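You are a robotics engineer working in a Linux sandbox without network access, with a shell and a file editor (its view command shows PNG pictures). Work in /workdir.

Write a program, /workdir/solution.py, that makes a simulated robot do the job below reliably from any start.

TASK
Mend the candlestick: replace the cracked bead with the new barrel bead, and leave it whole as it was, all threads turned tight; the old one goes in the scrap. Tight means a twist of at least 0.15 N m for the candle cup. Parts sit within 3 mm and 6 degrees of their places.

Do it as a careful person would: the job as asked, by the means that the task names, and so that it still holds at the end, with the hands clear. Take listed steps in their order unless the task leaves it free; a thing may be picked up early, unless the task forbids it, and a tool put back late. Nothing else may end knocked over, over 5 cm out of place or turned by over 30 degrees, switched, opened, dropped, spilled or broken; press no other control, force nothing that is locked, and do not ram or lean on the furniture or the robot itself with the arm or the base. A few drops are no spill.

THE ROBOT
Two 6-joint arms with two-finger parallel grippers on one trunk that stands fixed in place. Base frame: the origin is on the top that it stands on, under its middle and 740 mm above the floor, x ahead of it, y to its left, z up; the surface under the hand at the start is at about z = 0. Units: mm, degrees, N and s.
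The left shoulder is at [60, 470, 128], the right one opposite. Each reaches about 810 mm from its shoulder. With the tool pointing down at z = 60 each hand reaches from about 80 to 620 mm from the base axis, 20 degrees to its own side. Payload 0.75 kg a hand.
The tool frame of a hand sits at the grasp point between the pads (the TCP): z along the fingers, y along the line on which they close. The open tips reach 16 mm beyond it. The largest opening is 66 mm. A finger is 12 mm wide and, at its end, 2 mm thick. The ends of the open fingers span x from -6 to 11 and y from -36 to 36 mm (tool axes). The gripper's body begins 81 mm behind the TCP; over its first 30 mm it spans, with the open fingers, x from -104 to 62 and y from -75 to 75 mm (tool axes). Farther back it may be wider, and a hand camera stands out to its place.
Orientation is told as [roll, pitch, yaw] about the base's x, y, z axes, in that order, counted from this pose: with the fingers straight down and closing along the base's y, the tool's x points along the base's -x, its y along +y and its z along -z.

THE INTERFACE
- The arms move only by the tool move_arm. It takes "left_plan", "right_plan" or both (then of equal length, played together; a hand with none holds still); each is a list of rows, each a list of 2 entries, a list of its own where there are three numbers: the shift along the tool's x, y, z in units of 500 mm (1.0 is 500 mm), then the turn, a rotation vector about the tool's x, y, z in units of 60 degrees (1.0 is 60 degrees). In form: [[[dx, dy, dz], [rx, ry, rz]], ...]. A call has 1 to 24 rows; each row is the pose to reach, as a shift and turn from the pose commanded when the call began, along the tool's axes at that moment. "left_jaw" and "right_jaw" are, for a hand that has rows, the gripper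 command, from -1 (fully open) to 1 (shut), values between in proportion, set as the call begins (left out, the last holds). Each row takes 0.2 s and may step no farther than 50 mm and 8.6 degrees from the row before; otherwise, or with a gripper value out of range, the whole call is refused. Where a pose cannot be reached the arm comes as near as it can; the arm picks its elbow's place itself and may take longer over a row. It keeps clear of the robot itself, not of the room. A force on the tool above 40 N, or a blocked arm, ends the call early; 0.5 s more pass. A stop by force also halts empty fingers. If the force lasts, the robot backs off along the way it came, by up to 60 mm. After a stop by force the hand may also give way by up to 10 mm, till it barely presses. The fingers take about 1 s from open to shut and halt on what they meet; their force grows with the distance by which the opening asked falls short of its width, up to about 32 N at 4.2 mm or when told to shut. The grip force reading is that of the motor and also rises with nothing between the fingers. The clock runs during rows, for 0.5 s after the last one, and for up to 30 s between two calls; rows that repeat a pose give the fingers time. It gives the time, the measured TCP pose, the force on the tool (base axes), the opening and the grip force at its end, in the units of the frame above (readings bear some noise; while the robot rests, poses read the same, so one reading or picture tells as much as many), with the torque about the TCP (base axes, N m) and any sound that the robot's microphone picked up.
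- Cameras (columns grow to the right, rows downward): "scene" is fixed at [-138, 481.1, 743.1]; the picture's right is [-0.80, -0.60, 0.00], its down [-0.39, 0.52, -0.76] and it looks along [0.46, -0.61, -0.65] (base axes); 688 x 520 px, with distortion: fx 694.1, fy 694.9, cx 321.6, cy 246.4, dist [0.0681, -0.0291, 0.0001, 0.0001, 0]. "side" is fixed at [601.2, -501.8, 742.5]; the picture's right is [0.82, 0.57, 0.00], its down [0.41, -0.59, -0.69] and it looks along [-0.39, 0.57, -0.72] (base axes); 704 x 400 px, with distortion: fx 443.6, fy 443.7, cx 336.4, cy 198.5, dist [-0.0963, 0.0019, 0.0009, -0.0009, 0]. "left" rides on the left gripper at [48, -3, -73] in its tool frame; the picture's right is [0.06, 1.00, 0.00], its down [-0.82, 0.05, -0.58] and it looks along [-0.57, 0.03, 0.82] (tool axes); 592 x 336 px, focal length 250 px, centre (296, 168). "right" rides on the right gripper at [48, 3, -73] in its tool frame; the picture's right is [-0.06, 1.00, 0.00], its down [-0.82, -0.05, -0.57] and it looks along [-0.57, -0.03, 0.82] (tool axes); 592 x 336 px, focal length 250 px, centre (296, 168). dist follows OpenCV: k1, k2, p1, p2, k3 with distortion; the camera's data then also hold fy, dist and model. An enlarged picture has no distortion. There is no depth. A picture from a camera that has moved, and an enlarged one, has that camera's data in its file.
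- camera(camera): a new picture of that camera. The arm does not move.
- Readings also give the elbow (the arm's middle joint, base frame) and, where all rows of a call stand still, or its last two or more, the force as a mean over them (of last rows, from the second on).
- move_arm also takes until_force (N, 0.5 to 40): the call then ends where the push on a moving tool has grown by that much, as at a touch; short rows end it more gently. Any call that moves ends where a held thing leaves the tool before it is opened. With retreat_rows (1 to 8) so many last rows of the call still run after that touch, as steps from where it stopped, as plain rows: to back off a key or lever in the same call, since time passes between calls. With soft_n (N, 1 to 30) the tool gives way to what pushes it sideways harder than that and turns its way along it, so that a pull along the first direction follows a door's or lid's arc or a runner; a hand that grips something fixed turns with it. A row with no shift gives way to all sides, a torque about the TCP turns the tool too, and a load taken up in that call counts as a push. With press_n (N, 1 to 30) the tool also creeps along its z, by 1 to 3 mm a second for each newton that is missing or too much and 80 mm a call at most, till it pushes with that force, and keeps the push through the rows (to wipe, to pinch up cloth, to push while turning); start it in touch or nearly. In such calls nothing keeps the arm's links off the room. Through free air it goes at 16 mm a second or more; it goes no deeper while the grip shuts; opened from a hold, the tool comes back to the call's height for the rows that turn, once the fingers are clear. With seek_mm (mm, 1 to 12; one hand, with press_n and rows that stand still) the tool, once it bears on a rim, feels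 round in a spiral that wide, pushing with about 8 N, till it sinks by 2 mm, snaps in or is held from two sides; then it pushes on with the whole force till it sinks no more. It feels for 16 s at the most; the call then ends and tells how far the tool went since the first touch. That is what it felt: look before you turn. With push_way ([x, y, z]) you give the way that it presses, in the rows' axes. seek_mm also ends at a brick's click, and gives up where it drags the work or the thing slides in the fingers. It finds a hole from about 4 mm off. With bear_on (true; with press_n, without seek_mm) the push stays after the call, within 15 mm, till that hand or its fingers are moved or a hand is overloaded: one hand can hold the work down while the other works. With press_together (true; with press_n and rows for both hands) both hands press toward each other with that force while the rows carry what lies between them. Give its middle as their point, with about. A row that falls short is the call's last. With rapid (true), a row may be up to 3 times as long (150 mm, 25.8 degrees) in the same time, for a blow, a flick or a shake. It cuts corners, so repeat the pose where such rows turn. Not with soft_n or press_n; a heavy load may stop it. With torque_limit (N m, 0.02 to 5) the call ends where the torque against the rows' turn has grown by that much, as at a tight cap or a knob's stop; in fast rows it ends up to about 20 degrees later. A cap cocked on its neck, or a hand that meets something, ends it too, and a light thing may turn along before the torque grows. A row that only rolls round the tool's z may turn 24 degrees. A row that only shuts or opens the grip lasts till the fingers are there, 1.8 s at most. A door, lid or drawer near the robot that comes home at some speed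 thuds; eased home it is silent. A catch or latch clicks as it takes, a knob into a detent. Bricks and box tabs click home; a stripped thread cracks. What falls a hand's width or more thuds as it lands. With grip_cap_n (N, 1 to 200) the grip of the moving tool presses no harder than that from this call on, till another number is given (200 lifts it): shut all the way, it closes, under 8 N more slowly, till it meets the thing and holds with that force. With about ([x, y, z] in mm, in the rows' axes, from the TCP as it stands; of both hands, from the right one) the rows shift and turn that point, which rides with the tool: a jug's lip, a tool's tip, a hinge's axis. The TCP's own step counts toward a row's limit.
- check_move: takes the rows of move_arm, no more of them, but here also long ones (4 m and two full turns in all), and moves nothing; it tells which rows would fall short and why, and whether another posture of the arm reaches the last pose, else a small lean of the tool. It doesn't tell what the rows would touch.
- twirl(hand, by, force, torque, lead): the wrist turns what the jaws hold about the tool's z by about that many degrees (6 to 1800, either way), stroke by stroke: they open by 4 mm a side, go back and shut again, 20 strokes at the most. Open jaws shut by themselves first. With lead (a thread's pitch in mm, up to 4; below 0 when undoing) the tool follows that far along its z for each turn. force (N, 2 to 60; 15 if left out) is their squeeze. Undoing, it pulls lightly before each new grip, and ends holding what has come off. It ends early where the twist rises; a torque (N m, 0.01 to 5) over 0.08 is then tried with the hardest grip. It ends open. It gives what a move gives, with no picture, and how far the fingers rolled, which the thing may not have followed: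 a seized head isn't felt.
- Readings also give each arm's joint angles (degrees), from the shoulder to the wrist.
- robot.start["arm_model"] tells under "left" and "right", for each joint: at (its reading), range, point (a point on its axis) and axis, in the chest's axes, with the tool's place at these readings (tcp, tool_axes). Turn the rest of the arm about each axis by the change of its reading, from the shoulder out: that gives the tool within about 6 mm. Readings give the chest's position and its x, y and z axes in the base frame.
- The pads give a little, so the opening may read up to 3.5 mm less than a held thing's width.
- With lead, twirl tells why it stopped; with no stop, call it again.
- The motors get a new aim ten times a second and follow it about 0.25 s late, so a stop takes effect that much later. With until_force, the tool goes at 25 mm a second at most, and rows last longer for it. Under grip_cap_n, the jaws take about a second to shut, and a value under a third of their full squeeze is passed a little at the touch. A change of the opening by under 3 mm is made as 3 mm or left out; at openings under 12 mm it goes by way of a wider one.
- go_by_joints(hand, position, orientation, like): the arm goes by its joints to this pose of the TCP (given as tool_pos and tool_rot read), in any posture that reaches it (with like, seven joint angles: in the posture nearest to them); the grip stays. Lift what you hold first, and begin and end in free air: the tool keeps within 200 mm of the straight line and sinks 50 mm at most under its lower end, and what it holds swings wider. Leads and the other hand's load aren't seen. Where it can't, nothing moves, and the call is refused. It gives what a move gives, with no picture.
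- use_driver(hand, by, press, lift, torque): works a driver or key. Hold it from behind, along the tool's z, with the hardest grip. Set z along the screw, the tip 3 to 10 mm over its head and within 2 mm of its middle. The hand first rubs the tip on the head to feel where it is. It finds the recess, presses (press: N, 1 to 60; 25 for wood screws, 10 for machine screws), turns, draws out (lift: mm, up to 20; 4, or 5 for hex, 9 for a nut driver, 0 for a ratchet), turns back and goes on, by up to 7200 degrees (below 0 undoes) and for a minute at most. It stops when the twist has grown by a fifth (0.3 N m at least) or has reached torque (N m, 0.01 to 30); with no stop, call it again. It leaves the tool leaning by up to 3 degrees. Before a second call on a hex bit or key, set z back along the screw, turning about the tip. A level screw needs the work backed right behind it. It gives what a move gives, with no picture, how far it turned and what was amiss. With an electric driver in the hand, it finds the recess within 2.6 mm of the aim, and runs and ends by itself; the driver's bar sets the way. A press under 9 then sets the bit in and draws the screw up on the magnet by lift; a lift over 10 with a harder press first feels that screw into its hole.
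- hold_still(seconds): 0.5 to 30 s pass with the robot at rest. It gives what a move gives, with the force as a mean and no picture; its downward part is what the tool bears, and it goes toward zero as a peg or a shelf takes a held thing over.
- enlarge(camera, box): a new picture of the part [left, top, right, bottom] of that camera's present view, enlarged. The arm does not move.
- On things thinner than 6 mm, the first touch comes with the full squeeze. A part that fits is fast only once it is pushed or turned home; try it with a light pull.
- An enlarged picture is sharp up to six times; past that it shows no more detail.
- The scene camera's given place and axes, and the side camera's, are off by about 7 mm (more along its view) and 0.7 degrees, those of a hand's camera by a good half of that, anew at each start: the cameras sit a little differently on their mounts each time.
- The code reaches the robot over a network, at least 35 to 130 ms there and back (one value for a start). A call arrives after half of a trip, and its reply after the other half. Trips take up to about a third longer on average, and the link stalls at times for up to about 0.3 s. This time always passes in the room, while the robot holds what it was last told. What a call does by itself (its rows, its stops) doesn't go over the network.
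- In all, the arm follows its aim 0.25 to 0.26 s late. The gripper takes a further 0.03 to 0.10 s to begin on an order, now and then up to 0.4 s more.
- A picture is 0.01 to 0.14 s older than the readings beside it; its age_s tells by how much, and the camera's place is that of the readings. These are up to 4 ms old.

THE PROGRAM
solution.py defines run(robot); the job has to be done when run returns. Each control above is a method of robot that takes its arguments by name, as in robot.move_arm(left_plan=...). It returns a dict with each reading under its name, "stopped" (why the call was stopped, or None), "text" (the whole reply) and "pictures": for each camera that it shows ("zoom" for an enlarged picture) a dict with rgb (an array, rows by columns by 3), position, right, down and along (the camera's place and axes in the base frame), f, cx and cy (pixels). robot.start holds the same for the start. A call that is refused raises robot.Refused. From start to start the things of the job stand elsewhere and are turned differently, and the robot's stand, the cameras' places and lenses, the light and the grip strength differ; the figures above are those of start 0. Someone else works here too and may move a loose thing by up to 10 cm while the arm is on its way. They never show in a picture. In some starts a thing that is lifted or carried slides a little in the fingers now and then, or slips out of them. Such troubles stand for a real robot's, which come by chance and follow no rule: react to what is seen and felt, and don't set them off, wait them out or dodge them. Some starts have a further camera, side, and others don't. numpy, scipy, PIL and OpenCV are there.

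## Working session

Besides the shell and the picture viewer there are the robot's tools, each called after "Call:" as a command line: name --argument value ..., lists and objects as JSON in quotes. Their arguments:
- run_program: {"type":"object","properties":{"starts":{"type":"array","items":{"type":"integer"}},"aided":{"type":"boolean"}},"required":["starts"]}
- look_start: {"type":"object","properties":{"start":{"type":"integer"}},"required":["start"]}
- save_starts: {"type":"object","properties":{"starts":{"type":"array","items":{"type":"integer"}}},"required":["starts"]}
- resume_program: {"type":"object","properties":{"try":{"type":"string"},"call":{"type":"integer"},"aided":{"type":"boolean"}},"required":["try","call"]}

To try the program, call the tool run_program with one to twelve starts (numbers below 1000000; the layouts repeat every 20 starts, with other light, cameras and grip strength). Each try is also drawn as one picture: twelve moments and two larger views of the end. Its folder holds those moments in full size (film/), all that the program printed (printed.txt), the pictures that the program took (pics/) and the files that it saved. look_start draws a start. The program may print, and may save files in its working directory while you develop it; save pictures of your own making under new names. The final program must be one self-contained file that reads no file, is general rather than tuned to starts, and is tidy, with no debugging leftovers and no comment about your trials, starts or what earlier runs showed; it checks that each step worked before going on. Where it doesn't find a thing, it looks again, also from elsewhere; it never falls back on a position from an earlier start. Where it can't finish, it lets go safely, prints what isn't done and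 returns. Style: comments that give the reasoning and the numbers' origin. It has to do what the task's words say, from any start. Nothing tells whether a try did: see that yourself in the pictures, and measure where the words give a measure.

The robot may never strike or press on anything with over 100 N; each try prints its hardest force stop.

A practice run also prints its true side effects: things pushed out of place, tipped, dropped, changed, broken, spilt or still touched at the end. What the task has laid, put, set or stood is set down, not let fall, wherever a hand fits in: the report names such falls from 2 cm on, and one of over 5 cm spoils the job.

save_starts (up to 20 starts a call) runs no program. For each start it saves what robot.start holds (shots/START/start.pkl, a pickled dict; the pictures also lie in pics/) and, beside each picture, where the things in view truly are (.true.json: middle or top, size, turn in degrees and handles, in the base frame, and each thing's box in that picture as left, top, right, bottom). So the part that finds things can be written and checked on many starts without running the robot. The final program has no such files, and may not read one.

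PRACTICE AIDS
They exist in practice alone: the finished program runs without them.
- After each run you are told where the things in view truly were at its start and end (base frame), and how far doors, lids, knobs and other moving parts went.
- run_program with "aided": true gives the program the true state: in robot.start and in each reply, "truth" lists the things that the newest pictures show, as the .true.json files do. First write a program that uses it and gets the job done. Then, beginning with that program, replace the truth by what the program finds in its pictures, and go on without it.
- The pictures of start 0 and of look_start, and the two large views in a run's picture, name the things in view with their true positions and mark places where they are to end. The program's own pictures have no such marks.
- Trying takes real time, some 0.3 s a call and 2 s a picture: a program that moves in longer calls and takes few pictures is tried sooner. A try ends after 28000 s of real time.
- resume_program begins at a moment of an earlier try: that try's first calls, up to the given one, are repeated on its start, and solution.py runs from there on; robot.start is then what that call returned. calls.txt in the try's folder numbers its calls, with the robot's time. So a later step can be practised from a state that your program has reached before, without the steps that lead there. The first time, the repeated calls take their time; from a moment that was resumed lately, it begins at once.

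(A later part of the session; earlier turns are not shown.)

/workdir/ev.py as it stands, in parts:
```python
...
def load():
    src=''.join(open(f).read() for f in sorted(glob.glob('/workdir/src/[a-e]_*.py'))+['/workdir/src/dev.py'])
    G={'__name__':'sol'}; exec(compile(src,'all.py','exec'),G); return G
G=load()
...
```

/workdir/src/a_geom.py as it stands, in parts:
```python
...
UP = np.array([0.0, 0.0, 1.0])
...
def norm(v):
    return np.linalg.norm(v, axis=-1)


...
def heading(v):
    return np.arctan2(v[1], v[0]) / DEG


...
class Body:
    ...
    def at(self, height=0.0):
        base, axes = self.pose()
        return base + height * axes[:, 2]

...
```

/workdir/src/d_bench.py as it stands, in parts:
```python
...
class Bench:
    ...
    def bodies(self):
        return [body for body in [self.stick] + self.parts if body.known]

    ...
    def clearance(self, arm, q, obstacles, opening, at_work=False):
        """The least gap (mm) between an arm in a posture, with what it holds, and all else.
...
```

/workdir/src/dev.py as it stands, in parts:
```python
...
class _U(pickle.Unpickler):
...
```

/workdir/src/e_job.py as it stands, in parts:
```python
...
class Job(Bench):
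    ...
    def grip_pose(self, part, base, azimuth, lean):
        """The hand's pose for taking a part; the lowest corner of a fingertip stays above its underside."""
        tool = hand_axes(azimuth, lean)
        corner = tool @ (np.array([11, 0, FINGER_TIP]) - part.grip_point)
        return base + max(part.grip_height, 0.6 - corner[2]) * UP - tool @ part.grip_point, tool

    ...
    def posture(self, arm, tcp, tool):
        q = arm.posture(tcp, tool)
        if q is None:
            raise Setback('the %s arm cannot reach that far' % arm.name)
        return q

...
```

```bash
cd /workdir && cat src/c_arm.py
```

```text
# ---------------------------------------------------------------- the arms

JOINTS = [0, 1, 3, 4, 5, 6]        # the interface lists a seventh, which is locked
FULL_OPENING = 66.0
FULL_GRIP = 200.0                  # the cap on the grip's force that lifts any cap


class Arm:
    """One arm: where it truly is, and how to make it go where it should."""

    def __init__(self, robot, belief, name):
        self.robot, self.belief, self.name = robot, belief, name
        self.side = 1 if name == 'left' else -1
        model, start = robot.start['arm_model'][name], robot.start
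        chest, chest_axes = np.array(start['chest position']), squared_up(start['chest axes'])
        self.zero = np.array(model['at'])[JOINTS] * DEG
        self.limits = np.array(model['range'])[JOINTS] * DEG
        self.pivots = chest + np.array(model['point'])[JOINTS] @ chest_axes.T
        self.hinges = unit(np.array(model['axis'])[JOINTS] @ chest_axes.T)
        self.zero_pose = chest + chest_axes @ model['tcp'], chest_axes @ squared_up(model['tool_axes'])
        self.shoulder = self.pivots[1]
        # The hand's camera in tool axes, as the interface gives it.
        self.lens = np.array([47.7, -2.85 * self.side, -73.1])
        self.lens_axes = squared_up([[0.06 * self.side, 0.9982, 0], [-0.8165, 0.049 * self.side, -0.5752],
                                     [-0.574, 0.0345 * self.side, 0.818]])
        # Why the readings are off: the joints' zeros (most at the wrist), bending
        # under weight, how the arm stands, how the camera sits, and a small
        # remainder that is new at every pose.
        self.offsets = belief.add(np.array([1, 0.7, 0.7, 3, 2.5, 2]) * DEG)
        self.bending = belief.add(np.array([0.02, 0.25, 0.4, 1, 1, 0.02]) * DEG)
        self.stand = belief.add([0.5 * DEG] * 3 + [3] * 3)
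        self.mount = belief.add([0.45 * DEG] * 3 + [6] * 3)
        self.remainder = belief.add([0.08 * DEG] * 3 + [0.3] * 3)
        # Why a joint rests off its command (degrees): sag per unit of load, half
        # the width of its friction band, that band's growth with the arm's reach,
        # and a drifting rest. These starting values are refined at every move.
        self.lag = np.array([[0, 0.28, 0, 0], [0.44, 0.02, 0.31, 0], [0.38, 0.16, 0.17, 0],
                             [1.3, 0.15, 0, 0], [0.8, 0.17, 0, 0], [0, 0.2, 0, 0]]) * DEG
        self.lag_cov = np.tile(np.diag(np.array([0.05, 0.06, 0.03, 0.3]) * DEG) ** 2, (6, 1, 1))
        self.q, self.bias, self.way = self.zero.copy(), np.zeros(6), np.zeros(6)
        self.jaw, self.other, self.pose_key = -1.0, None, None
        self.read(start)
        self.command = self.command_for(self.q, self.way)

    # -- kinematics

    def chain(self, q):
        """TCP, tool axes, and each joint's point and axis, at these joint angles."""
        turn, shift, pivots, hinges = np.eye(3), np.zeros(3), np.empty((6, 3)), np.empty((6, 3))
        for j in range(6):
            pivots[j], hinges[j] = turn @ self.pivots[j] + shift, turn @ self.hinges[j]
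            turn = turn @ rotation(self.hinges[j] * (q[j] - self.zero[j]))
            shift = pivots[j] - turn @ self.pivots[j]
        return turn @ self.zero_pose[0] + shift, turn @ self.zero_pose[1], pivots, hinges

    def solve(self, tcp, tool, q):
        """Joint angles near q that give a pose, and by how many mm they miss it."""
        q = q.copy()
        for _ in range(40):
            at, axes, pivots, hinges = self.chain(q)
            miss = np.r_[tcp - at, 200 * rotvec(tool @ axes.T)]
            if norm(miss) < 0.01:
                break
            jacobian = np.vstack([np.cross(hinges, at - pivots).T, 200 * hinges.T])
            step = np.linalg.solve(jacobian.T @ jacobian + 4 * np.eye(6), jacobian.T @ miss)
            q += step * min(1, 0.3 / abs(step).max())
        return q, norm(miss)

    def weight_on(self, q):
        """The arm's own weight on each joint, in units of a 300 mm lever."""
        tcp, _, pivots, hinges = self.chain(q)
        lever = np.cross(UP, hinges)
        return sum(share * ((point - pivots) * lever).sum(1) * (np.arange(6) <= last)
                   for point, share, last in ((pivots[2], 0.3, 1), (pivots[4], 0.7, 2), (tcp, 0.7, 4))) / -300

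    def true_chain(self, q):
        x = self.belief.x
        tcp, tool, pivots, hinges = self.chain(q + x[self.offsets] + x[self.bending] * self.weight_on(q))
        turn = rotation(x[self.stand[:3]])
        shift = self.shoulder + x[self.stand[3:]] - turn @ self.shoulder
        return turn @ tcp + shift, turn @ tool, pivots @ turn.T + shift, hinges @ turn.T

    def readings_for(self, tcp, tool, near):
        """The joint readings at which the hand truly has this pose, and by how much they miss."""
        x = self.belief.x
        turn = rotation(x[self.stand[:3]])
        q, miss = self.solve(self.shoulder + turn.T @ (tcp - self.shoulder - x[self.stand[3:]]),
                             turn.T @ tool, near + x[self.offsets])
        return q - x[self.offsets] - x[self.bending] * self.weight_on(q - x[self.offsets]), miss

    def posture(self, tcp, tool, elbow=22):
        """Readings for a pose, elbow up and wrist bent down; None if it is out of easy reach.

        The straighter the elbow, the less exactly the hand follows, so fine work asks for more bend.
        """
        bearing = heading(tcp - 150 * tool[:, 2] - self.shoulder)
        roll = (heading(np.cross(tool[:, 1], UP)) - bearing + 180) % 360 - 180
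        q, miss = self.readings_for(tcp, tool, np.array([-self.side * bearing, 0, 85, 0, 60, self.side * roll]) * DEG)
        return q if miss < 0.5 and self.easy(q) and q[2] > elbow * DEG else None

    def easy(self, q):
        """Off the joints' stops, and neither elbow nor wrist straight, where the arm loses a freedom."""
        return ((q > self.limits[:, 0] + 4 * DEG).all() and (q < self.limits[:, 1] - 4 * DEG).all()
                and q[2] > 22 * DEG and q[4] > 12 * DEG and abs(q[3]) < 100 * DEG)

    def pose(self):
        """The true TCP and tool axes, as far as is known."""
        key = self.q.tobytes() + self.belief.x[self.offsets[0]:self.remainder[-1] + 1].tobytes()
        if key != self.pose_key:
            tcp, tool, _, _ = self.true_chain(self.q)
            x = self.belief.x[self.remainder]
            self.pose_key, self.pose_now = key, (tcp + x[3:], rotation(x[:3]) @ tool)
        return self.pose_now

    def twists(self):
        """How the tool's pose depends on the belief."""
        tcp, _, pivots, hinges = self.true_chain(self.q)
        joints = np.vstack([hinges.T, np.cross(pivots, hinges).T])
        return self.belief.spread(
            np.r_[self.offsets, self.bending, self.stand, self.remainder],
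            np.hstack([joints, joints * self.weight_on(self.q), turns_about(self.shoulder), shifts_along(),
                       turns_about(tcp), shifts_along()]))

    def camera_pose(self, view=None):
        tcp, tool = self.pose()
        x = self.belief.x[self.mount]
        return tcp + tool @ (self.lens + x[3:]), tool @ rotation(x[:3]) @ self.lens_axes

    def camera_twists(self, view):
        tool = self.pose()[1]
        return self.twists() + self.belief.spread(self.mount, np.hstack([turns_about(view.place, tool), shifts_along(tool)]))

    # -- readings

    def read(self, reply):
        self.reply, self.opening = reply, reply[self.name + '_grip_width']
        told = self.solve(np.array(reply[self.name + '_tool_pos']), from_rpy(*reply[self.name + '_tool_rot']),
                          np.array(reply[self.name + '_joint angles'])[JOINTS] * DEG)[0]
        if abs(told + self.bias - self.q).max() > 0.5 * DEG:
            self.belief.reset(self.remainder, 0, [0.08 * DEG] * 3 + [0.3] * 3)
            self.belief.widen(self.offsets, 0.01 * DEG)
        self.q = told + self.bias

    def read_view(self, view):
        """A picture carries the camera's place, which is a fresher reading of the arm."""
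        tool = view.given_axes @ self.lens_axes.T
        q = self.solve(view.given_place - tool @ self.lens, tool, self.q)[0]
        note('reread', self, q)
        self.q, self.bias = q, self.bias + 0.25 * (q - self.q)

    def twist(self):
        """Torque (N m) about the vertical, from the last joint alone, as the others' friction is far greater.

        It is above zero when turning clockwise is resisted.
        """
        along = self.chain(self.q)[1][:, 2]
        return along @ self.reply[self.name + '_ft_torque'] / along[2]

    # -- moving

    def lag_terms(self, q, way):
        weight = self.weight_on(q)
        return np.c_[weight, -way, -way * abs(weight[1]), np.ones(6)]

    def command_for(self, q, way):
        """The command at which the joints come to rest at q, each arriving the given way (-1, 0, 1)."""
        return q - (self.lag * self.lag_terms(q, way)).sum(1)

    def learn_lag(self):
        terms = self.lag_terms(self.q, self.way)
        self.lag_cov[:, 3, 3] += (0.04 * DEG) ** 2
        for j in np.flatnonzero(self.way):
            spread = self.lag_cov[j] @ terms[j]
            gain = spread / (terms[j] @ spread + (0.1 * DEG) ** 2)
            self.lag[j] += gain * (self.q[j] - self.command[j] - self.lag[j] @ terms[j])
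            self.lag_cov[j] -= np.outer(gain, spread)

    def take_reply(self, reply):
        self.read(reply)
        self.other.read(reply)
        note('move', self, reply)

    def anchor(self):
        """Rows count from the commanded pose, which isn't told at the start or after a stop: sets it outright."""
        self.way = np.zeros(6)
        self.command = self.command_for(self.q, self.way)
        tcp, tool = self.chain(self.command)[:2]
        try:
            self.take_reply(self.robot.go_by_joints(hand=self.name, position=tcp.tolist(), orientation=to_rpy(tool),
                                                    like=np.insert(self.command / DEG, 2, 0).tolist()))
        except self.robot.Refused:
            self.lag_cov[:, 3, 3] += (0.5 * DEG) ** 2

    def send(self, commands, **options):
        """Plays commanded joint angles as rows."""
        for first in range(0, len(commands), 24):
            tcp, tool = self.chain(self.command)[:2]
            rows = []
            for q in commands[first:first + 24]:
                at, axes = self.chain(q)[:2]
                rows.append([(tool.T @ (at - tcp) / 500).tolist(), (rotvec(tool.T @ axes) / (60 * DEG)).tolist()])
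            reply = self.robot.move_arm(**{self.name + '_plan': rows, self.name + '_jaw': self.jaw}, **options)
            self.command = q
            self.take_reply(reply)
            if reply['stopped'] or 'short by' in reply['text']:
                self.anchor()
                raise Setback('the %s arm was stopped: %s' % (self.name, reply['stopped'] or 'out of reach'))

    def follow(self, path, free=True):
        """Goes through joint readings, one a row, leading each joint by its friction band."""
        commands, last = [], self.q
        for q in path:
            moves = abs(q - last) > 0.06 * DEG
            self.way = np.where(moves, np.sign(q - last), self.way)
            last = np.where(moves, q, last)
            commands.append(self.command_for(q, self.way))
        self.send(self.paced(commands + commands[-1:]))
        if free:
            self.learn_lag()

    def paced(self, commands):
        """Splits steps that would pass a row's limits of 50 mm and 8.6 degrees."""
        out, last = [], self.command
        for q in commands:
            (a, a_axes), (b, b_axes) = self.chain(last)[:2], self.chain(q)[:2]
            count = int(max(norm(b - a) / 44, norm(rotvec(a_axes.T @ b_axes)) / (7.5 * DEG))) + 1
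            out += [last + (q - last) * k / count for k in range(1, count + 1)]
            last = q
        return out

    def swing(self, postures):
        """Goes through postures by the joints, easing in and out of each so as not to cut corners."""
        path = []
        for a, b in zip([self.q] + postures, postures):
            count = int(max(norm(self.chain(b)[0] - self.chain(a)[0]) / 30, abs(b - a).max() / (5.5 * DEG))) + 2
            t = np.arange(1, count + 1) / count
            path += [a + (b - a) * k for k in 0.3 * t + 0.7 * t * t * (3 - 2 * t)]
        self.follow(path)

    def glide(self, tcp, tool, step=10, free=True):
        """Goes along a straight line, slowing at the end so as not to overshoot."""
        at, axes = self.pose()
        remainder = at - self.true_chain(self.q)[0]
        turn = rotvec(tool @ axes.T)
        length, left = max(norm(tcp - at), 120 * norm(turn)), [0.0, 1.0]
        while left[-1] < length:
            left.append(left[-1] + min(step, left[-1] + 1))
        path = [self.q]
        for t in 1 - np.array(left[-2::-1]) / left[-1]:
            q, miss = self.readings_for(at + t * (tcp - at) - remainder, rotation(t * turn) @ axes, path[-1])
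            if miss > 0.5:
                raise Setback('the %s arm cannot reach that far' % self.name)
            path.append(q)
        self.follow(path[1:], free)

    def shift(self, by, **options):
        tcp, tool = self.pose()
        self.glide(tcp + by, tool, **options)

    def settle(self, tcp, tool, within, tries=3):
        """Goes to a pose and corrects it until it is met within so many mm, sideways; height may be twice as far off."""
        for _ in range(tries):
            self.glide(tcp, tool)
            if norm((self.pose()[0] - tcp) * [1, 1, 0.5]) < within:
                break

    def relax(self, q=None):
        """Sets each command in the middle of its friction band, so that the arm neither creeps nor pushes."""
        self.way = np.zeros(6)
        self.send(self.paced([self.command_for(self.q if q is None else q, self.way)]))

    def press_down(self, depth):
        """Aims some mm below what the hand rests on; the soft arm then presses with about 1.3 N a mm."""
        tcp, tool = self.true_chain(self.q)[:2]
        self.relax(self.readings_for(tcp - depth * UP, tool, self.q)[0])

    def roll_to(self, angle):
        """Turns the last joint alone to an angle in degrees; such rows may step 24 degrees."""
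        goal = np.r_[self.command[:5], angle * DEG]
        count = int(abs(goal[5] - self.command[5]) / (23 * DEG)) + 1
        self.send([self.command + (goal - self.command) * min(k / count, 1) for k in range(1, count + 2)])

    def open_to(self, opening):
        """Sets the opening for the next move."""
        self.jaw = float(np.clip(1 - 2 * opening / FULL_OPENING, -1, 1))

    def set_jaws(self, opening, squeeze=FULL_GRIP):
        """Opens or shuts the jaws where the hand stands."""
        self.open_to(opening)
        self.send([self.command], grip_cap_n=squeeze)
```

```bash
cd /workdir && cat src/b_vision.py src/b_wplan.py; cat ev.py t1.py t2.py
```

```text
# ---------------------------------------------------------------- seeing

# Each colour's hue and half its width (degrees), and the saturations from which it begins to count
# and counts in full. Glaze pales where it mirrors a lamp; brass must stand out from the cream table.
COLOURS = {'blue': (226, 22, 0.12, 0.42), 'green': (148, 32, 0.15, 0.4), 'orange': (23, 20, 0.2, 0.52),
           'purple': (282, 36, 0.12, 0.36), 'brass': (42, 18, 0.3, 0.46), 'red': (358, 14, 0.34, 0.5)}


def likeness(rgb, colour):
    """From 0 to 1: how well each pixel matches a colour."""
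    hue, sat, val = cv2.split(cv2.cvtColor(np.ascontiguousarray(rgb, np.float32) / 255, cv2.COLOR_RGB2HSV))
    middle, width, pale, full = COLOURS[colour]
    return (ramp(np.abs((hue - middle + 180) % 360 - 180), width + 6, width - 2)
            * ramp(sat, pale, full) * ramp(val * sat, 0.04, 0.09))


class FixedCamera:
    """A camera in the room; its given pose is off by about 7 mm and 0.7 degrees."""

    def __init__(self, belief, name):
        self.belief, self.name = belief, name
        self.slots = belief.add([0.7 * DEG] * 3 + [9] * 3)

    def camera_pose(self, view):
        x = self.belief.x[self.slots]
        return view.given_place + x[3:], rotation(x[:3]) @ view.given_axes

    def camera_twists(self, view):
        return self.belief.spread(self.slots, np.hstack([turns_about(view.place), shifts_along()]))


class View:
    """A picture without distortion, seen from where its camera is believed to be."""

    def __init__(self, picture, camera):
        self.camera, self.rgb = camera, np.asarray(picture['rgb'], np.float32)
        self.given_place = np.array(picture['position'], float)
        self.given_axes = squared_up([picture['right'], picture['down'], picture['along']])
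        self.f, self.centre = picture['f'], np.array([picture['cx'], picture['cy']], float)
        self.size = np.array(self.rgb.shape[1::-1])
        if picture.get('dist') is not None:
            ideal = np.array([[self.f, 0, self.centre[0]], [0, self.f, self.centre[1]], [0, 0, 1]])
            lens = ideal.copy()
            lens[1, 1] = picture.get('fy', self.f)
            self.rgb = cv2.undistort(self.rgb, lens, np.array(picture['dist'], float), None, ideal)

    def refresh(self):
        self.place, self.axes = self.camera.camera_pose(self)
        return self

    def depth(self, points):
        return (points - self.place) @ self.axes[:, 2]

    def pixel(self, points):
        d = (points - self.place) @ self.axes
        return self.centre + self.f * d[..., :2] / np.maximum(d[..., 2:], 1.0)

    def ray(self, pixels):
        uv = (np.asarray(pixels, float) - self.centre) / self.f
        return unit(np.concatenate([uv, np.ones_like(uv[..., :1])], -1) @ self.axes.T)

    def on_level(self, pixels, z):
        ray = self.ray(pixels)
        return self.place + ray * (z - self.place[2]) / np.minimum(ray[..., 2:], -1e-3)

    def shows(self, points, margin=3):
        uv = self.pixel(points)
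        return ((uv > margin) & (uv < self.size - margin)).all(-1) & (self.depth(points) > 10)

    def sample(self, pixels, image=None):
        uv = (pixels - 0.5).astype(np.float32)
        return cv2.remap(self.rgb if image is None else image, uv[..., 0], uv[..., 1],
                         cv2.INTER_LINEAR, borderMode=cv2.BORDER_REPLICATE)

    def across(self, points, normals, steps):
        """Colours along each point's normal, smoothed along the outline."""
        line = self.pixel(points)[:, None] + normals[:, None] * steps[:, None]
        tangent = (normals[:, ::-1] * [-1, 1])[:, None]
        return sum(self.sample(line + k * tangent) for k in (-1.5, 0, 1.5)) / 3

    def pull(self, points, normals):
        """Rows that tell how far (mm) a twist of these points moves them along their normals."""
        lean = -((self.pixel(points) - self.centre) * normals).sum(1) / self.f
        direction = np.c_[normals, lean] @ self.axes.T
        return np.c_[np.cross(points, direction), direction]


SIGHT_LINE = np.r_[np.arange(-20, 30, 2.0), np.arange(30, 220, 5.0)]


def outlines(view, bodies, arms, spacing=5):
    """Yields (body, piece, points, outward normals in the picture) of the outlines in sight."""
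    poses = [body.pose() for body in bodies]
    for body, (base, axes) in zip(bodies, poses):
        for piece in body.pieces:
            cloud = base + piece.points @ axes.T
            if view.depth(cloud).min() < 10 or not view.shows(cloud[::7]).any():
                continue
            uv = view.pixel(cloud)
            hull = cv2.convexHull(uv.astype(np.float32), returnPoints=False)[:, 0]
            hull = np.r_[hull, hull[0]]
            sides = np.diff(uv[hull], axis=0)
            run = np.r_[0, np.cumsum(norm(sides) + 1e-9)]
            along = np.arange(0, run[-1], spacing)
            points = np.stack([np.interp(along, run, cloud[hull, k]) for k in range(3)], 1)
            normals = unit(sides)[np.searchsorted(run, along, 'right') - 1][:, ::-1] * [1, -1]
            normals *= np.sign(((view.pixel(points) - uv.mean(0)) * normals).sum(1))[:, None]
            seen = view.shows(points)
            points, normals = points[seen], normals[seen]
            # A line of sight just outside the outline must not meet a piece in
            # front of it, nor one of the same colour behind it.
            line = ((points + 0.4 * normals @ view.axes[:, :2].T)[:, None]
                    + unit(view.place - points)[:, None] * SIGHT_LINE[:, None])
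            seen = np.ones(len(points), bool)
            for other, (other_base, other_axes) in zip(bodies, poses):
                if norm(other_base - base) > 330:
                    continue
                local = (line - other_base) @ other_axes
                for cover in other.pieces:
                    if cover is not piece:
                        hit = cover.contains(local)
                        seen &= ~(hit if cover.colour == piece.colour else hit[:, SIGHT_LINE > -2]).any(1)
            for arm in arms:
                tcp, tool = arm.pose()
                if norm(tcp - base) < 330:
                    solid = hand_distance((line[:, SIGHT_LINE > 0] - tcp) @ tool, arm.opening + 1,
                                          HAND_BOXES[:0 if arm is view.camera else 3])
                    seen &= solid.min(1) > 0
            if seen.sum() > 2:
                yield body, piece, points[seen], normals[seen]


def find_edges(view, points, normals, colour, reach):
    """Searches along each normal, within a reach in mm, for where a colour ends.

    Gives the distance (px), whether it was found, and whether the robot's own dull black hides the place.
    """
    px = view.f / view.depth(points).mean()
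    # Glaze mirrors its surroundings at the very rim, so the colour is judged over 1.5 mm on either side.
    side, reach = int(np.clip(1.5 * px, 3, 10)), int(max(3, reach * px))
    steps = np.arange(-reach - side, reach + side + 1.0)
    rgb = view.across(points, normals, steps)
    contrast = np.pad(norm(rgb[:, 2:] - rgb[:, :-2]), ((0, 0), (1, 1)))
    inside = likeness(rgb, colour) if colour in COLOURS else -np.log(rgb.mean(2) + 8) * 1.5
    total = np.pad(np.cumsum(inside, 1), ((0, 0), (1, 0)))
    i = np.arange(side, len(steps) - side)
    drop = (total[:, i] - total[:, i - side] - total[:, i + side + 1] + total[:, i + 1]) / side
    if colour == 'steel':
        drop = np.ones_like(drop)
    best = (np.clip(drop, 0, 1) * np.sqrt(contrast[:, i]) * (1 - 0.4 * (steps[i] / reach) ** 2)).argmax(1)
    rows, near = np.arange(len(best)), np.arange(-2, 3)
    weight = contrast[rows[:, None], i[best][:, None] + near] ** 2
    offset = steps[i[best]] + weight @ near / (weight.sum(1) + 1e-6)
    found = (drop[rows, best] > 0.35) & (contrast[rows, i[best]] > 6)
    if colour == 'dark':
        return offset, found, np.zeros_like(found)
    within = rgb[:, :len(steps) // 2 + 1]
    black = ((within.max(2) < 85) & (np.ptp(within, axis=2) < 4 + 0.14 * within.max(2))).mean(1) > 0.6
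    return offset, found & ~black, black


def adjust(belief, measure, reaches):
    """Fits the belief to edges, searched over ever shorter reaches (mm).

    measure(reach) gives, for each edge, how it depends on the state, its
    offset and its noise. The covariance after the fit and the surprise (the
    squared step in sigmas) are returned; the caller takes the fit or drops it.
    """
    for reach in reaches:
        rows, offsets, noise = measure(reach)
        moved = belief.x - belief.before
        step = np.zeros(len(belief.x))
        for scale in np.geomspace(reach, reach / 4, 5):
            weight = (1 + ((offsets - rows @ step) / np.maximum(scale, noise)) ** 2) ** -2 / noise ** 2
            information = belief.information + rows.T @ (rows * weight[:, None])
            step = np.linalg.solve(information, rows.T @ (weight * offsets) - belief.information @ moved)
        belief.x = belief.x + step
    moved = belief.x - belief.before
    return np.linalg.inv(information), moved @ belief.information @ moved


def best_shift(view, body, bodies, reach):
    """The shift in the picture (px) at which a body's colours match best."""
    scale = min(1.0, view.depth(body.at(body.height / 2)) / view.f * 1.2)
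    small = cv2.resize(view.rgb, None, fx=scale, fy=scale, interpolation=cv2.INTER_AREA)
    owner = np.zeros(small.shape[:2], np.int32)
    layers = []
    for other in bodies:
        base, axes = other.pose()
        for piece in other.pieces:
            if piece.colour != 'steel':
                far = abs((view.place - base) @ axes[:, 2] - piece.z.mean()) + norm(view.place - base)
                code = list(COLOURS).index(piece.colour) + 1 if body in (other, other.holder) else -1
                layers.append((far, code, view.pixel(base + piece.points @ axes.T)))
    for _, code, uv in sorted(layers, key=lambda layer: -layer[0]):
        cv2.fillConvexPoly(owner, cv2.convexHull(np.round(uv * scale - 0.5).astype(np.int32)), code)
    pad = int(reach * scale) + 1
    score = np.zeros((2 * pad + 1, 2 * pad + 1), np.float32)
    for code, colour in enumerate(COLOURS, 1):
        mask = (owner == code).astype(np.float32)
        if mask.sum() > 4:
            around = cv2.dilate(mask, np.ones((7, 7))) * (owner == 0)
            image = cv2.copyMakeBorder(likeness(small, colour), pad, pad, pad, pad, cv2.BORDER_CONSTANT)
            score += cv2.matchTemplate(image, (mask - 0.7 * around).astype(np.float32), cv2.TM_CCORR) / np.sqrt(mask.sum())
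    steps = np.arange(-pad, pad + 1) / pad
    score *= 1 - 0.08 * np.add.outer(steps ** 2, steps ** 2)
    if score.max() <= 0:
        return np.zeros(2)
    return (np.array(np.unravel_index(score.argmax(), score.shape))[::-1] - pad) / scale


def fit(belief, views, wanted, bodies, arms, least=0.35, surprise_limit=60):
    """Fits the belief to pictures, and keeps the result only if the wanted bodies' outlines were truly met.

    Returns the least share of an outline that was met, or 0.
    """
    belief.before, belief.information = belief.x.copy(), np.linalg.inv(belief.cov)
    cov, doubt = belief.cov, 1.5
    for view in views:
        for body in wanted:
            middle = body.at(body.height / 2)[None].repeat(2, 0)
            if not view.refresh().shows(middle, -60).all():
                continue
            rows = view.pull(middle, np.eye(2)) @ (body.twists() - view.camera.camera_twists(view))
            spread = rows @ cov @ rows.T
            sigma, px = np.sqrt(np.linalg.eigvalsh(spread)[1]), view.f / max(view.depth(middle[0]), 30)
            doubt = max(doubt, min(2 * sigma, 8))
            if sigma > 2 and body.holder not in wanted:
                shift = best_shift(view, body, bodies, min(3.5 * sigma + 2, 60) * px) / px
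                gain = cov @ rows.T @ np.linalg.inv(spread + np.eye(2))
                belief.x, cov = belief.x + gain @ shift, cov - gain @ rows @ cov
    met = {}

    def measure(reach):
        found = [(np.zeros((0, len(belief.x))), np.zeros(0), np.zeros(0))]
        met.update({body: np.zeros(2) for body in wanted})
        twists = {body: body.twists() for body in bodies}
        for view in views:
            camera = view.refresh().camera.camera_twists(view)
            for body, piece, points, normals in outlines(view, bodies, arms):
                owners = [owner for owner in (body, body.holder) if owner in met]
                # The rod's edge is any edge, so it counts only once the fit is close.
                if not owners or (piece.colour == 'steel' and reach > 1.6):
                    continue
                px = view.f / view.depth(points)
                offset, good, hidden = find_edges(view, points, normals, piece.colour, reach)
                # Edges of one piece err together, so a long outline counts as about ten.
                noise = np.maximum(0.15, 0.4 / px) * np.sqrt(max(1, good.sum() / 10))
                rows = view.pull(points, normals) @ (twists[body] - camera)
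                found.append((rows[good], (offset / px)[good], noise[good]))
                for owner in owners * (piece.colour != 'steel'):
                    met[owner] += (good & (abs(offset + 0.2 * px) < np.maximum(0.8 * px, 1.0))).sum(), (~hidden).sum()
        return [np.concatenate(column) for column in zip(*found)]

    cov, surprise = adjust(belief, measure, np.r_[np.geomspace(doubt + 1.5, 1.5, 3 + int(doubt / 2)), 1.2, 1.2])
    share = min(hits / max(count, 20) for hits, count in met.values())
    good = share > least and surprise < surprise_limit
    note('fit', views, wanted, bodies, arms, good, met, surprise)
    if good:
        belief.cov = (cov + cov.T) / 2
    else:
        belief.x = belief.before
    return share if good else 0


# The outline of a fingertip as the hand's camera sees it, in tool axes with y
# counted from the pad's face: outer edge, tip and far edge.
FINGER = np.array([(12.6, 7.4, 3), (10, 1.6, 16), (10, 0.25, 16), (0.2, 0.15, 16), (-1.4, 0.75, -1)])


def finger_outline(view, opening):
    """Points (tool axes) on both fingertips' outlines and their outward normals in the picture."""
    tcp, tool = view.camera.pose()
    points, normals = [], []
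    for side in (-1, 1):
        corners = (FINGER + [0, opening / 2, 0]) * [1, side, 1]
        uv = view.pixel(tcp + corners @ tool.T)
        for k, count in ((0, 12), (2, 12), (3, 12)):
            t = np.linspace(0.12, 0.88, count)[:, None]
            normal = unit(uv[k + 1] - uv[k])[::-1] * [1, -1]
            points.append(corners[k] * (1 - t) + corners[k + 1] * t)
            normals.append(np.tile(normal * np.sign((uv[k] + uv[k + 1] - uv[0] - uv[-1]) @ normal), (count, 1)))
    return np.vstack(points), np.vstack(normals)


def fit_fingers(belief, view):
    """Finds how a hand's camera sits on its mount from where it sees the open fingertips."""
    arm = view.camera
    belief.before, belief.information = belief.x.copy(), np.linalg.inv(belief.cov)
    tcp, tool = arm.pose()
    local, normals = finger_outline(view.refresh(), arm.opening)
    steps = np.arange(-16, 16.1, 1.0)
    tries = np.stack(np.meshgrid(steps, steps, steps), -1).reshape(-1, 3)[::2]
    uv = view.pixel(tcp + (local[::2] - tries[:, None]) @ tool.T)
    light = np.log(cv2.GaussianBlur(view.rgb.mean(2), (0, 0), 2) + 8)
    rise = view.sample(uv + 4 * normals[::2], light) - view.sample(uv - 4 * normals[::2], light)
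    belief.x[arm.mount[3:]] += tries[np.sqrt(np.clip(rise, 0, 1.5)).sum(1).argmax()]
    met = []

    def measure(reach):
        local, normals = finger_outline(view.refresh(), arm.opening)
        tcp, tool = arm.pose()
        points = tcp + local @ tool.T
        px = view.f / view.depth(points)
        offset, good, _ = find_edges(view, points, normals, 'dark', reach)
        met.append((good & (abs(offset) < 0.3 * px)).mean())
        rows = view.pull(points, normals) @ (arm.twists() - arm.camera_twists(view))
        return rows[good], (offset / px)[good], np.full(good.sum(), 0.5)

    cov, surprise = adjust(belief, measure, (2, 1.5, 1, 1))
    good = met[-1] > 0.55
    note('fingers', view, good, met[-1], surprise)
    if good:
        belief.cov = (cov + cov.T) / 2
    else:
        belief.x = belief.before
    return good


def blobs(view, colour, z, radius):
    """Places on a level where a patch of a colour, of about this radius, would lie; likeliest first."""
    mask = (likeness(view.rgb, colour) > 0.7).astype(np.uint8)
    mask = cv2.morphologyEx(mask, cv2.MORPH_CLOSE, np.ones((3, 3)))
    found = []
    for contour in cv2.findContours(mask, cv2.RETR_EXTERNAL, cv2.CHAIN_APPROX_SIMPLE)[0]:
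        moments = cv2.moments(cv2.convexHull(contour))
        if moments['m00'] > 12:
            place = view.refresh().on_level(np.array([moments['m10'], moments['m01']]) / moments['m00'] + 0.5, z)
            size = moments['m00'] / (np.pi * (radius * view.f / max(view.depth(place), 1)) ** 2)
            if 0.2 < size < 2.5:
                found.append((abs(np.log(size)), place))
    return [place for _, place in sorted(found, key=lambda item: item[0])]


# A plan of the table top in front of the robot, in cells of 4 mm.
CELL = 4.0
PLAN = np.stack(np.meshgrid(np.arange(0, 640, CELL), np.arange(-600, 600, CELL), [0.0], indexing='ij'), -1)[:, :, 0]


def plan_view(view, z):
    """A picture laid out on the plan, as three maps from 0 to 1: bare table, dark board and red."""
    points = PLAN + z * UP
    seen = view.refresh().shows(points)
    rgb = view.sample(view.pixel(points)) + 4
    # Light and colour cast vary, so all is told against the table, which is pale and fills most of the plan.
    light = rgb.mean(2)
    middle = seen & (abs(PLAN[..., 0] - 280) < 180)
    if middle.sum() < 400:
        return np.zeros((3,) + seen.shape)
    ratio = rgb / np.median(rgb[middle & (light >= np.median(light[middle]))], 0)
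    shade = ratio.mean(2)
    tint = (ratio - shade[..., None]) / shade[..., None]
    bare = ramp(shade, 0.62, 0.72) * ramp(norm(tint), 0.14, 0.08)
    dark = ramp(shade, 0.85, 0.75) * ramp(shade, 0.22, 0.3) * ramp(norm(tint), 0.45, 0.35)
    red = np.maximum(likeness(rgb, 'red'), likeness(rgb, 'blue') > 0.9)       # the tray may hold a bead
    return np.array([bare, dark, red]) * seen


class Rectangle:
    """A flat thing on the table: the board or the tray."""

    def __init__(self, name, size, top, shade):
        self.name, self.size, self.top, self.shade = name, np.array(size, float), top, shade
        self.middle, self.axes, self.known = None, None, False

    def find(self, views):
        """Matches its shape, with bare table around it, to some pictures. Tells whether it was found."""
        maps = np.max([plan_view(view, self.top * 0.6) for view in views], 0)
        inside, bare = maps[self.shade] * (1 - maps[0]), maps[0]
        reach = int(norm(self.size) / 2 / CELL) + 7
        grid = np.moveaxis(np.mgrid[-reach:reach + 1, -reach:reach + 1], 0, -1) * CELL
        best = 0.62
        for yaw in np.arange(0, 180, 5.0):
            axes = rotation([0, 0, yaw * DEG])
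            beyond = (abs(grid @ axes[:2, :2]) - self.size / 2).max(-1)
            body, around = beyond < 0, (beyond > 0) & (beyond < 20)
            score = (cv2.filter2D(inside, -1, body / body.sum() - around / around.sum(), borderType=cv2.BORDER_CONSTANT)
                     + cv2.filter2D(bare, -1, around / around.sum(), borderType=cv2.BORDER_CONSTANT) / 4) / 1.25
            if score.max() > best:
                best, self.middle, self.axes = score.max(), PLAN.reshape(-1, 3)[score.argmax()], axes
        note('rectangle', self.size, self.middle, best)
        self.known = best > 0.62
        return self.known

    def lies_round(self, place, views):
        """Whether the tray's red is seen round a place on its floor, where no finger or bead hides it."""
        ring = (place + np.arange(20, 33, 4)[:, None, None] * RING).reshape(-1, 3)
        self.known = False
        for view in views:
            rgb = view.refresh().sample(view.pixel(ring)[None])
            red = (likeness(rgb, 'red') > 0.5) & view.shows(ring)
            other = (rgb.max(2) > 100) & (likeness(rgb, 'blue') < 0.2) & view.shows(ring) & ~red
            note('tray', red.sum(), other.sum())
            self.known |= red.sum() > 3 * other.sum() + 30
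        return self.known

    def beyond(self, points):
        """How far points lie outside it, in plan; negative inside."""
        return (abs((points - self.middle) @ self.axes[:, :2]) - self.size / 2).max(-1)

    def rim(self):
        t = np.linspace(-0.5, 0.5, 13)
        edges = [np.c_[t, np.full(13, end)][:, ::way] for end in (-0.5, 0.5) for way in (1, -1)]
        return self.middle + (np.vstack(edges) * self.size) @ self.axes[:, :2].T + self.top * UP
# offline re-fit of dumped fits: python3 ev.py [-o] [-p name] globs...
import sys,os,glob,collections
os.environ['OFFLINE']='1'
import numpy as np
def load():
    src=''.join(open(f).read() for f in sorted(glob.glob('/workdir/src/[a-e]_*.py'))+['/workdir/src/dev.py'])
    G={'__name__':'sol'}; exec(compile(src,'all.py','exec'),G); return G
G=load()
def get(f):
    s,views,wanted,o,truth=G['_U'](open(f,'rb')).load()
    for v in views: v.rgb=v.rgb.astype(np.float32)
    for b in [s.stick]+s.parts:
        if b is s.stick: shapes=[('foot',0),('rod',0),('green',30),('spacer',62)]
        else: shapes=[({'candle cup':'cup','drip pan':'pan','purple bead':'purple','orange bead':'orange','spacer':'spacer'}.get(b.name,'barrel'),0)]
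        b.pieces=[G['Piece'](c,p,h) for sh,h in shapes for c,p in G['SHAPES'][sh]]
    G['DEV']['truth']=truth
    return s,views,wanted,o
def one(f,save=False):
    s,views,wanted,o=get(f); rec={}
    def note(kind,*a):
        if kind=='fit':
            rec['met']={b.name:m.copy() for b,m in a[5].items()}; rec['sur']=a[6]; rec['good']=a[4]
            rec['e']=[G['terr'](b) for b in wanted]
            if save:
                for k,v in enumerate(views):
                    v.refresh(); im=np.clip(v.rgb[:,:,::-1],0,255).astype(np.uint8).copy()
                    for _,pc,p,n in G['outlines'](v,a[2],a[3]):
                        r=G['find_edges'](v,p,n,pc.colour,1.2); off,good=r[:2]; px=v.f/v.depth(p)
                        for q,g,oo,pp in zip(v.pixel(p),good,off,px): G['cv2'].circle(im,(int(q[0]),int(q[1])),1,(0,255,0) if g and abs(oo)<max(.6*pp,1) else (0,200,255) if g else (255,0,255),-1)
                    G['cv2'].imwrite('/workdir/v/e_%s_%s_%d.png'%(f.split('/')[1][:3]+f.split('/')[1][9:],f[-7:-4],k),im)
    G['note']=note
    s.fit(views,wanted,**o); rec['cams']=''.join(v.camera.name[0] for v in views); rec['f']=f
    rec['hold']={b.name:('hand' if b.holder in s.arms else 'rod' if b.holder is s.stick else 'free') for b in wanted}
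    return rec
if __name__=='__main__':
    a=sys.argv[1:]; save='-o' in a; a=[x for x in a if x!='-o']
    files=[f for g in a for f in sorted(glob.glob(g))]
    from multiprocessing import Pool
    recs=[one(f,True) for f in files] if save else Pool(2).map(one,files)
    by=collections.defaultdict(list)
    for r in recs:
        for n,m in r['met'].items(): by[n,r['hold'][n]].append((m[0]/max(m[1],20),r['f'].split('/')[1][:3]+r['f'].split('/')[1][9:].replace('t','_')+':'+r['f'][-7:-4]+r['cams']))
        if save: print(r['f'],r['good'],{k:tuple(int(x) for x in v) for k,v in r['met'].items()},'s%.0f'%r['sur'],r['e'])
    if not save:
        for k in sorted(by):
            v=sorted(by[k]); print('%-13s%-5s n%3d med %.2f '%(*k,len(v),np.median([x for x,_ in v])),' '.join('%.2f@%s'%x for x in v[:4]))
from ev import *
globals().update(G)
for run in ('022_start1','021_start0'):
    job,_,d=_U(open('runs/%s/ck/31.pkl'%run,'rb')).load()
    cup=job.cup; base=job.stick.at(170)
    for arm in job.arms:
        b=heading(base-arm.shoulder)
        print(run,arm.name,norm((base-arm.shoulder)[:2]),b)
        for lean in (0,10,20,27,34,40,48):
            r=[]
            for t in (0,-40,40,-50,50,-60,60,-70,70):
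                tcp,tool=job.grip_pose(cup,base,b+t,lean); q=arm.posture(tcp,tool)
                r.append('%3d/%2d'%(q[2]/DEG,q[4]/DEG) if q is not None else '  -   ')
            print(lean,*r)
from ev import *
globals().update(G)
for run in ('021_start0','021_start9','019_start4'):
    job,_,d=_U(open(sorted(glob.glob('runs/%s/ck/3?.pkl'%run))[0],'rb')).load()
    arm=job.right; job.lean=0
    ob=job.obstacles(arm,[job.stick,job.left])
    for t in (-160,-80,0,80,160):
        q=arm.posture(*job.on_cup(t)); print(t,q if q is None else (q/DEG,job.clearance(arm,q,ob,66,True)),job.free_to)
```

```bash
cd /workdir && ls runs/027_start36 runs/027_start36/ck; tail -5 runs/027_start36/log.txt | cut -c1-200; ls shots | head -30
```

```text
runs/027_start36:
calls.txt
ck
dbg
film
film.png
fits
log.txt
pics
printed.txt
solution.py

runs/027_start36/ck:
0.pkl
105.pkl
118.pkl
132.pkl
146.pkl
161.pkl
175.pkl
190.pkl
30.pkl
[190 307] ===== put on the new bead
[191 308]     mv l [193.7 289.6 284.3] lean 10.9 F [0.5, -0.7, -0.1] Tz 0.01 w 66.00 lag [ 0.3  0.4  0.1 -0.2  0.4  0.2] 
[192 309]     mv r [188.3 -18.8  62.6] lean 32.1 F [0.6, 5.6, -1.6] Tz 0.07 w 52.10 lag [ 0.5  1.3  0.6 -0.4 -0.5  0.5] 
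[192 309] route right 0 2.90 [17, 148]
[193 313]     mv r [ 183.5 -305.3  279.7] lean 2.4 F [-0.6, -0.1, -2.0] Tz 0.08 w 52.10 lag [ 0.6  0.6  1.0 -0.1 -0.1 -0.0] 
0
1
10
11
12
13
14
15
16
17
18
19
2
3
4
5
6
7
8
9
```

```bash
cd /workdir && python3 - <<'E'
import json,glob
import numpy as np
for s in range(20):
    f=sorted(glob.glob(f'shots/{s}/pics/*scene*.true.json'))
    if not f: print(s,'none'); continue
    t=json.load(open(f[0]))
    t=t if isinstance(t,list) else t.get('things',t)
    d={x['name']:x for x in t}
    def c(n):
        x=d.get(n); 
        return None if x is None else np.round(x.get('centre',x.get('top')))
    a,b=c('candlestick foot'),c('barrel bead')
    print(s,a,b,None if a is None or b is None else int(np.linalg.norm((a-b)[:2])),[ (n,c(n)) for n in d if 'scrap' in n or 'board' in n or 'tray' in n])
E
```

```text
0 [305. -40.  88.] [264. 175.  15.] 218 [('scrap', array([365., 160.,   4.])), ('scrap tray', array([365., 160.,  11.])), ('bead board', array([ 300., -255.,    3.]))]
1 [355.  10.  88.] [321. 133.  15.] 127 [('scrap', array([415., 210.,   4.])), ('scrap tray', array([415., 210.,  11.])), ('bead board', array([ 350., -205.,    3.]))]
2 None [ 222. -124.   15.] None [('scrap', array([317.,  56.,   4.])), ('stone board', array([223., 460.,   3.])), ('bead board', array([ 300., -355.,    3.]))]
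3 [355. -90.  88.] [288.  -3.  15.] 109 [('scrap', array([393.,  49.,   4.])), ('scrap tray', array([393.,  49.,  11.])), ('bead board', array([ 350., -305.,    3.]))]
4 [ 305. -140.   88.] [178.  -3.  15.] 186 [('scrap', array([193., 103.,   4.])), ('stone board', array([223., 460.,   3.]))]
5 [355. -90.  88.] [278. 110.  15.] 214 [('scrap', array([415., 110.,   4.])), ('scrap tray', array([415., 110.,  11.])), ('bead board', array([ 350., -305.,    3.]))]
6 [355. -90.  88.] [ 446. -115.   15.] 94 [('scrap', array([325., 150.,   4.])), ('bead board', array([ 350., -305.,    3.]))]
7 [ 355. -140.   88.] [204.  17.  15.] 217 [('scrap', array([415.,  60.,   4.])), ('scrap tray', array([415.,  60.,  11.])), ('bead board', array([ 350., -355.,    3.]))]
8 [355. -90.  88.] [413.  24.  15.] 127 [('scrap', array([244.,  80.,   4.])), ('bead board', array([ 350., -305.,    3.]))]
9 [305. -90.  88.] [202. 162.  15.] 272 [('scrap', array([365., 110.,   4.])), ('scrap tray', array([365., 110.,  11.])), ('bead board', array([ 300., -305.,    3.]))]
10 [ 355. -140.   88.] [222. -88.  15.] 142 [('scrap', array([415.,  60.,   4.])), ('stone board', array([273., 460.,   3.]))]
11 [355.  10.  88.] [331. 137.  15.] 129 [('scrap', array([190., 149.,   4.])), ('scrap tray', array([190., 149.,  11.])), ('bead board', array([ 350., -205.,    3.]))]
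12 [355. -90.  88.] [321. 113.  15.] 205 [('scrap', array([415., 110.,   4.])), ('bead board', array([ 350., -305.,    3.])), ('scrap tray', array([415., 110.,  11.]))]
13 [355. -90.  88.] [ 264. -100.   15.] 91 [('scrap', array([196.,  71.,   4.])), ('stone board', array([273., 510.,   3.]))]
14 [355.  10.  88.] [221. 190.  15.] 224 [('scrap', array([386., 175.,   4.])), ('scrap tray', array([386., 175.,  11.])), ('bead board', array([ 350., -205.,    3.]))]
15 [ 355. -140.   88.] [219.  74.  15.] 253 [('scrap', array([325., 106.,   4.])), ('stone board', array([273., 460.,   3.]))]
16 None [374. -94.  15.] None [('scrap', array([198.,  12.,   4.])), ('bead board', array([ 300., -355.,    3.])), ('stone board', array([223., 460.,   3.]))]
17 [ 355. -140.   88.] [ 236. -115.   15.] 121 [('scrap', array([270.,  26.,   4.])), ('stone board', array([273., 460.,   3.]))]
18 [355. -90.  88.] [276. -23.  15.] 103 [('scrap', array([386.,  89.,   4.])), ('scrap tray', array([386.,  89.,  11.])), ('bead board', array([ 350., -305.,    3.]))]
19 [305. -40.  88.] [287.  48.  15.] 89 [('scrap', array([240., 195.,   4.])), ('scrap tray', array([240., 195.,  11.])), ('bead board', array([ 300., -255.,    3.]))]
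```

```bash
cd /workdir && cat > t3.py <<'E'
from ev import *
globals().update(G)
G['note']=lambda *a:None
job,_,d=_U(open('runs/027_start36/ck/190.pkl','rb')).load()
print([(b.name,b.at()) for b in job.bodies()], job.free_to, job.tray.middle, job.board.middle)
part=job.new_bead; base=part.at()
for arm in job.arms:
    obstacles=job.obstacles(arm,[part,arm.other])
    b=heading(base-arm.shoulder); print(arm.name,b,norm((base-arm.shoulder)[:2]))
    for lean in (-20,-10,0,10,20,29,36,43):
        r=[]
        for turn in range(-180,180,20):
            tcp,tool=job.grip_pose(part,base,b+turn,lean)
            g=[]
            for p in (tcp+35*UP,tcp,tcp-part.hover*tool[:,2]):
                q=arm.posture(p,tool,28)
                g.append(-99 if q is None else job.clearance(arm,q,obstacles,part.width+20,True))
            r.append('%4d'%min(g) if min(g)>-99 else '   -')
        print('%3d'%lean,*r)
E
python3 t3.py
```

```text
[('candlestick', array([ 299.5, -142.2,   -0.0])), ('candle cup', array([ 372.8, -299.4,    6.0])), ('drip pan', array([ 373.3, -383.5,    6.0])), ('purple bead', array([ 300.8, -299.4,    6.0])), ('orange bead', array([156.6, -94.7,   0.0])), ('spacer', array([ 156.2, -166.2,    0.0])), ('cracked bead', array([195.1,   8.4,   4.0])), ('new bead', array([ 373.9, -102.2,   -0.0]))] 431.0 [196.0   8.0   0.0] [ 296.0 -360.0    0.0]
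left -61.2546593312195 652.6238379078001
-20    -    -    -    -    -    -    -    -    -    -    -    -    -    -    -    -    -    -
-10    -    -    -    -    -    -    -    -    -    -    -    -    -    -    -    -    -    -
  0    -    -    -    -    -    -    -    -    -    -    -    -    -    -    -    -    -    -
 10    -    -    -    -    -    -    -    -    -    -    -    -    -    -    -    -    -    -
 20    -    -    -    -    -    -    -    -    -    -    -    -    -    -    -    -    -    -
 29    -    -    -    -    -    -    -   -3    1    0    0   -5    -    -    -    -    -    -
 36    -    -    -    -    -    -    -   -7    0    0   -1   -7    -    -    -    -    -    -
 43    -    -    -    -    -    -    -  -12    0    0   -1   -7    -    -    -    -    -    -
right 49.52470000340715 483.5132470867318
-20    -    0    0   -3  -33  -52  -57  -56  -53  -34   -3    2    0    0    0   -2    0   -5
-10    -    1    0    0  -19  -36  -38  -38  -36  -20    4    1    0    0    0    3    0    0
  0    -    4    0    0   -3  -17  -18  -17  -18   -4    4    0    0    0    2    5    0    0
 10    -    4    1    0    0    0    4    0    0    0    2    0    0    1    2    3    0    0
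 20    -   -3    2    0    0    0   -2    0   -2    0    0    0   -2   -8   -5   -9   -9   -5
 29    -    -    2   -1    0    0   -5   -2  -13   -4   -5   -1  -10  -18  -25  -34  -34    -
 36    -    -    -   -1    0    0   -9   -4   -3    -   -9   -1  -15  -32  -53  -64    -    -
 43    -    -    -   -1   -1    0  -11  -10    0    -  -11   -2  -21  -46  -84  -97    -    -
```

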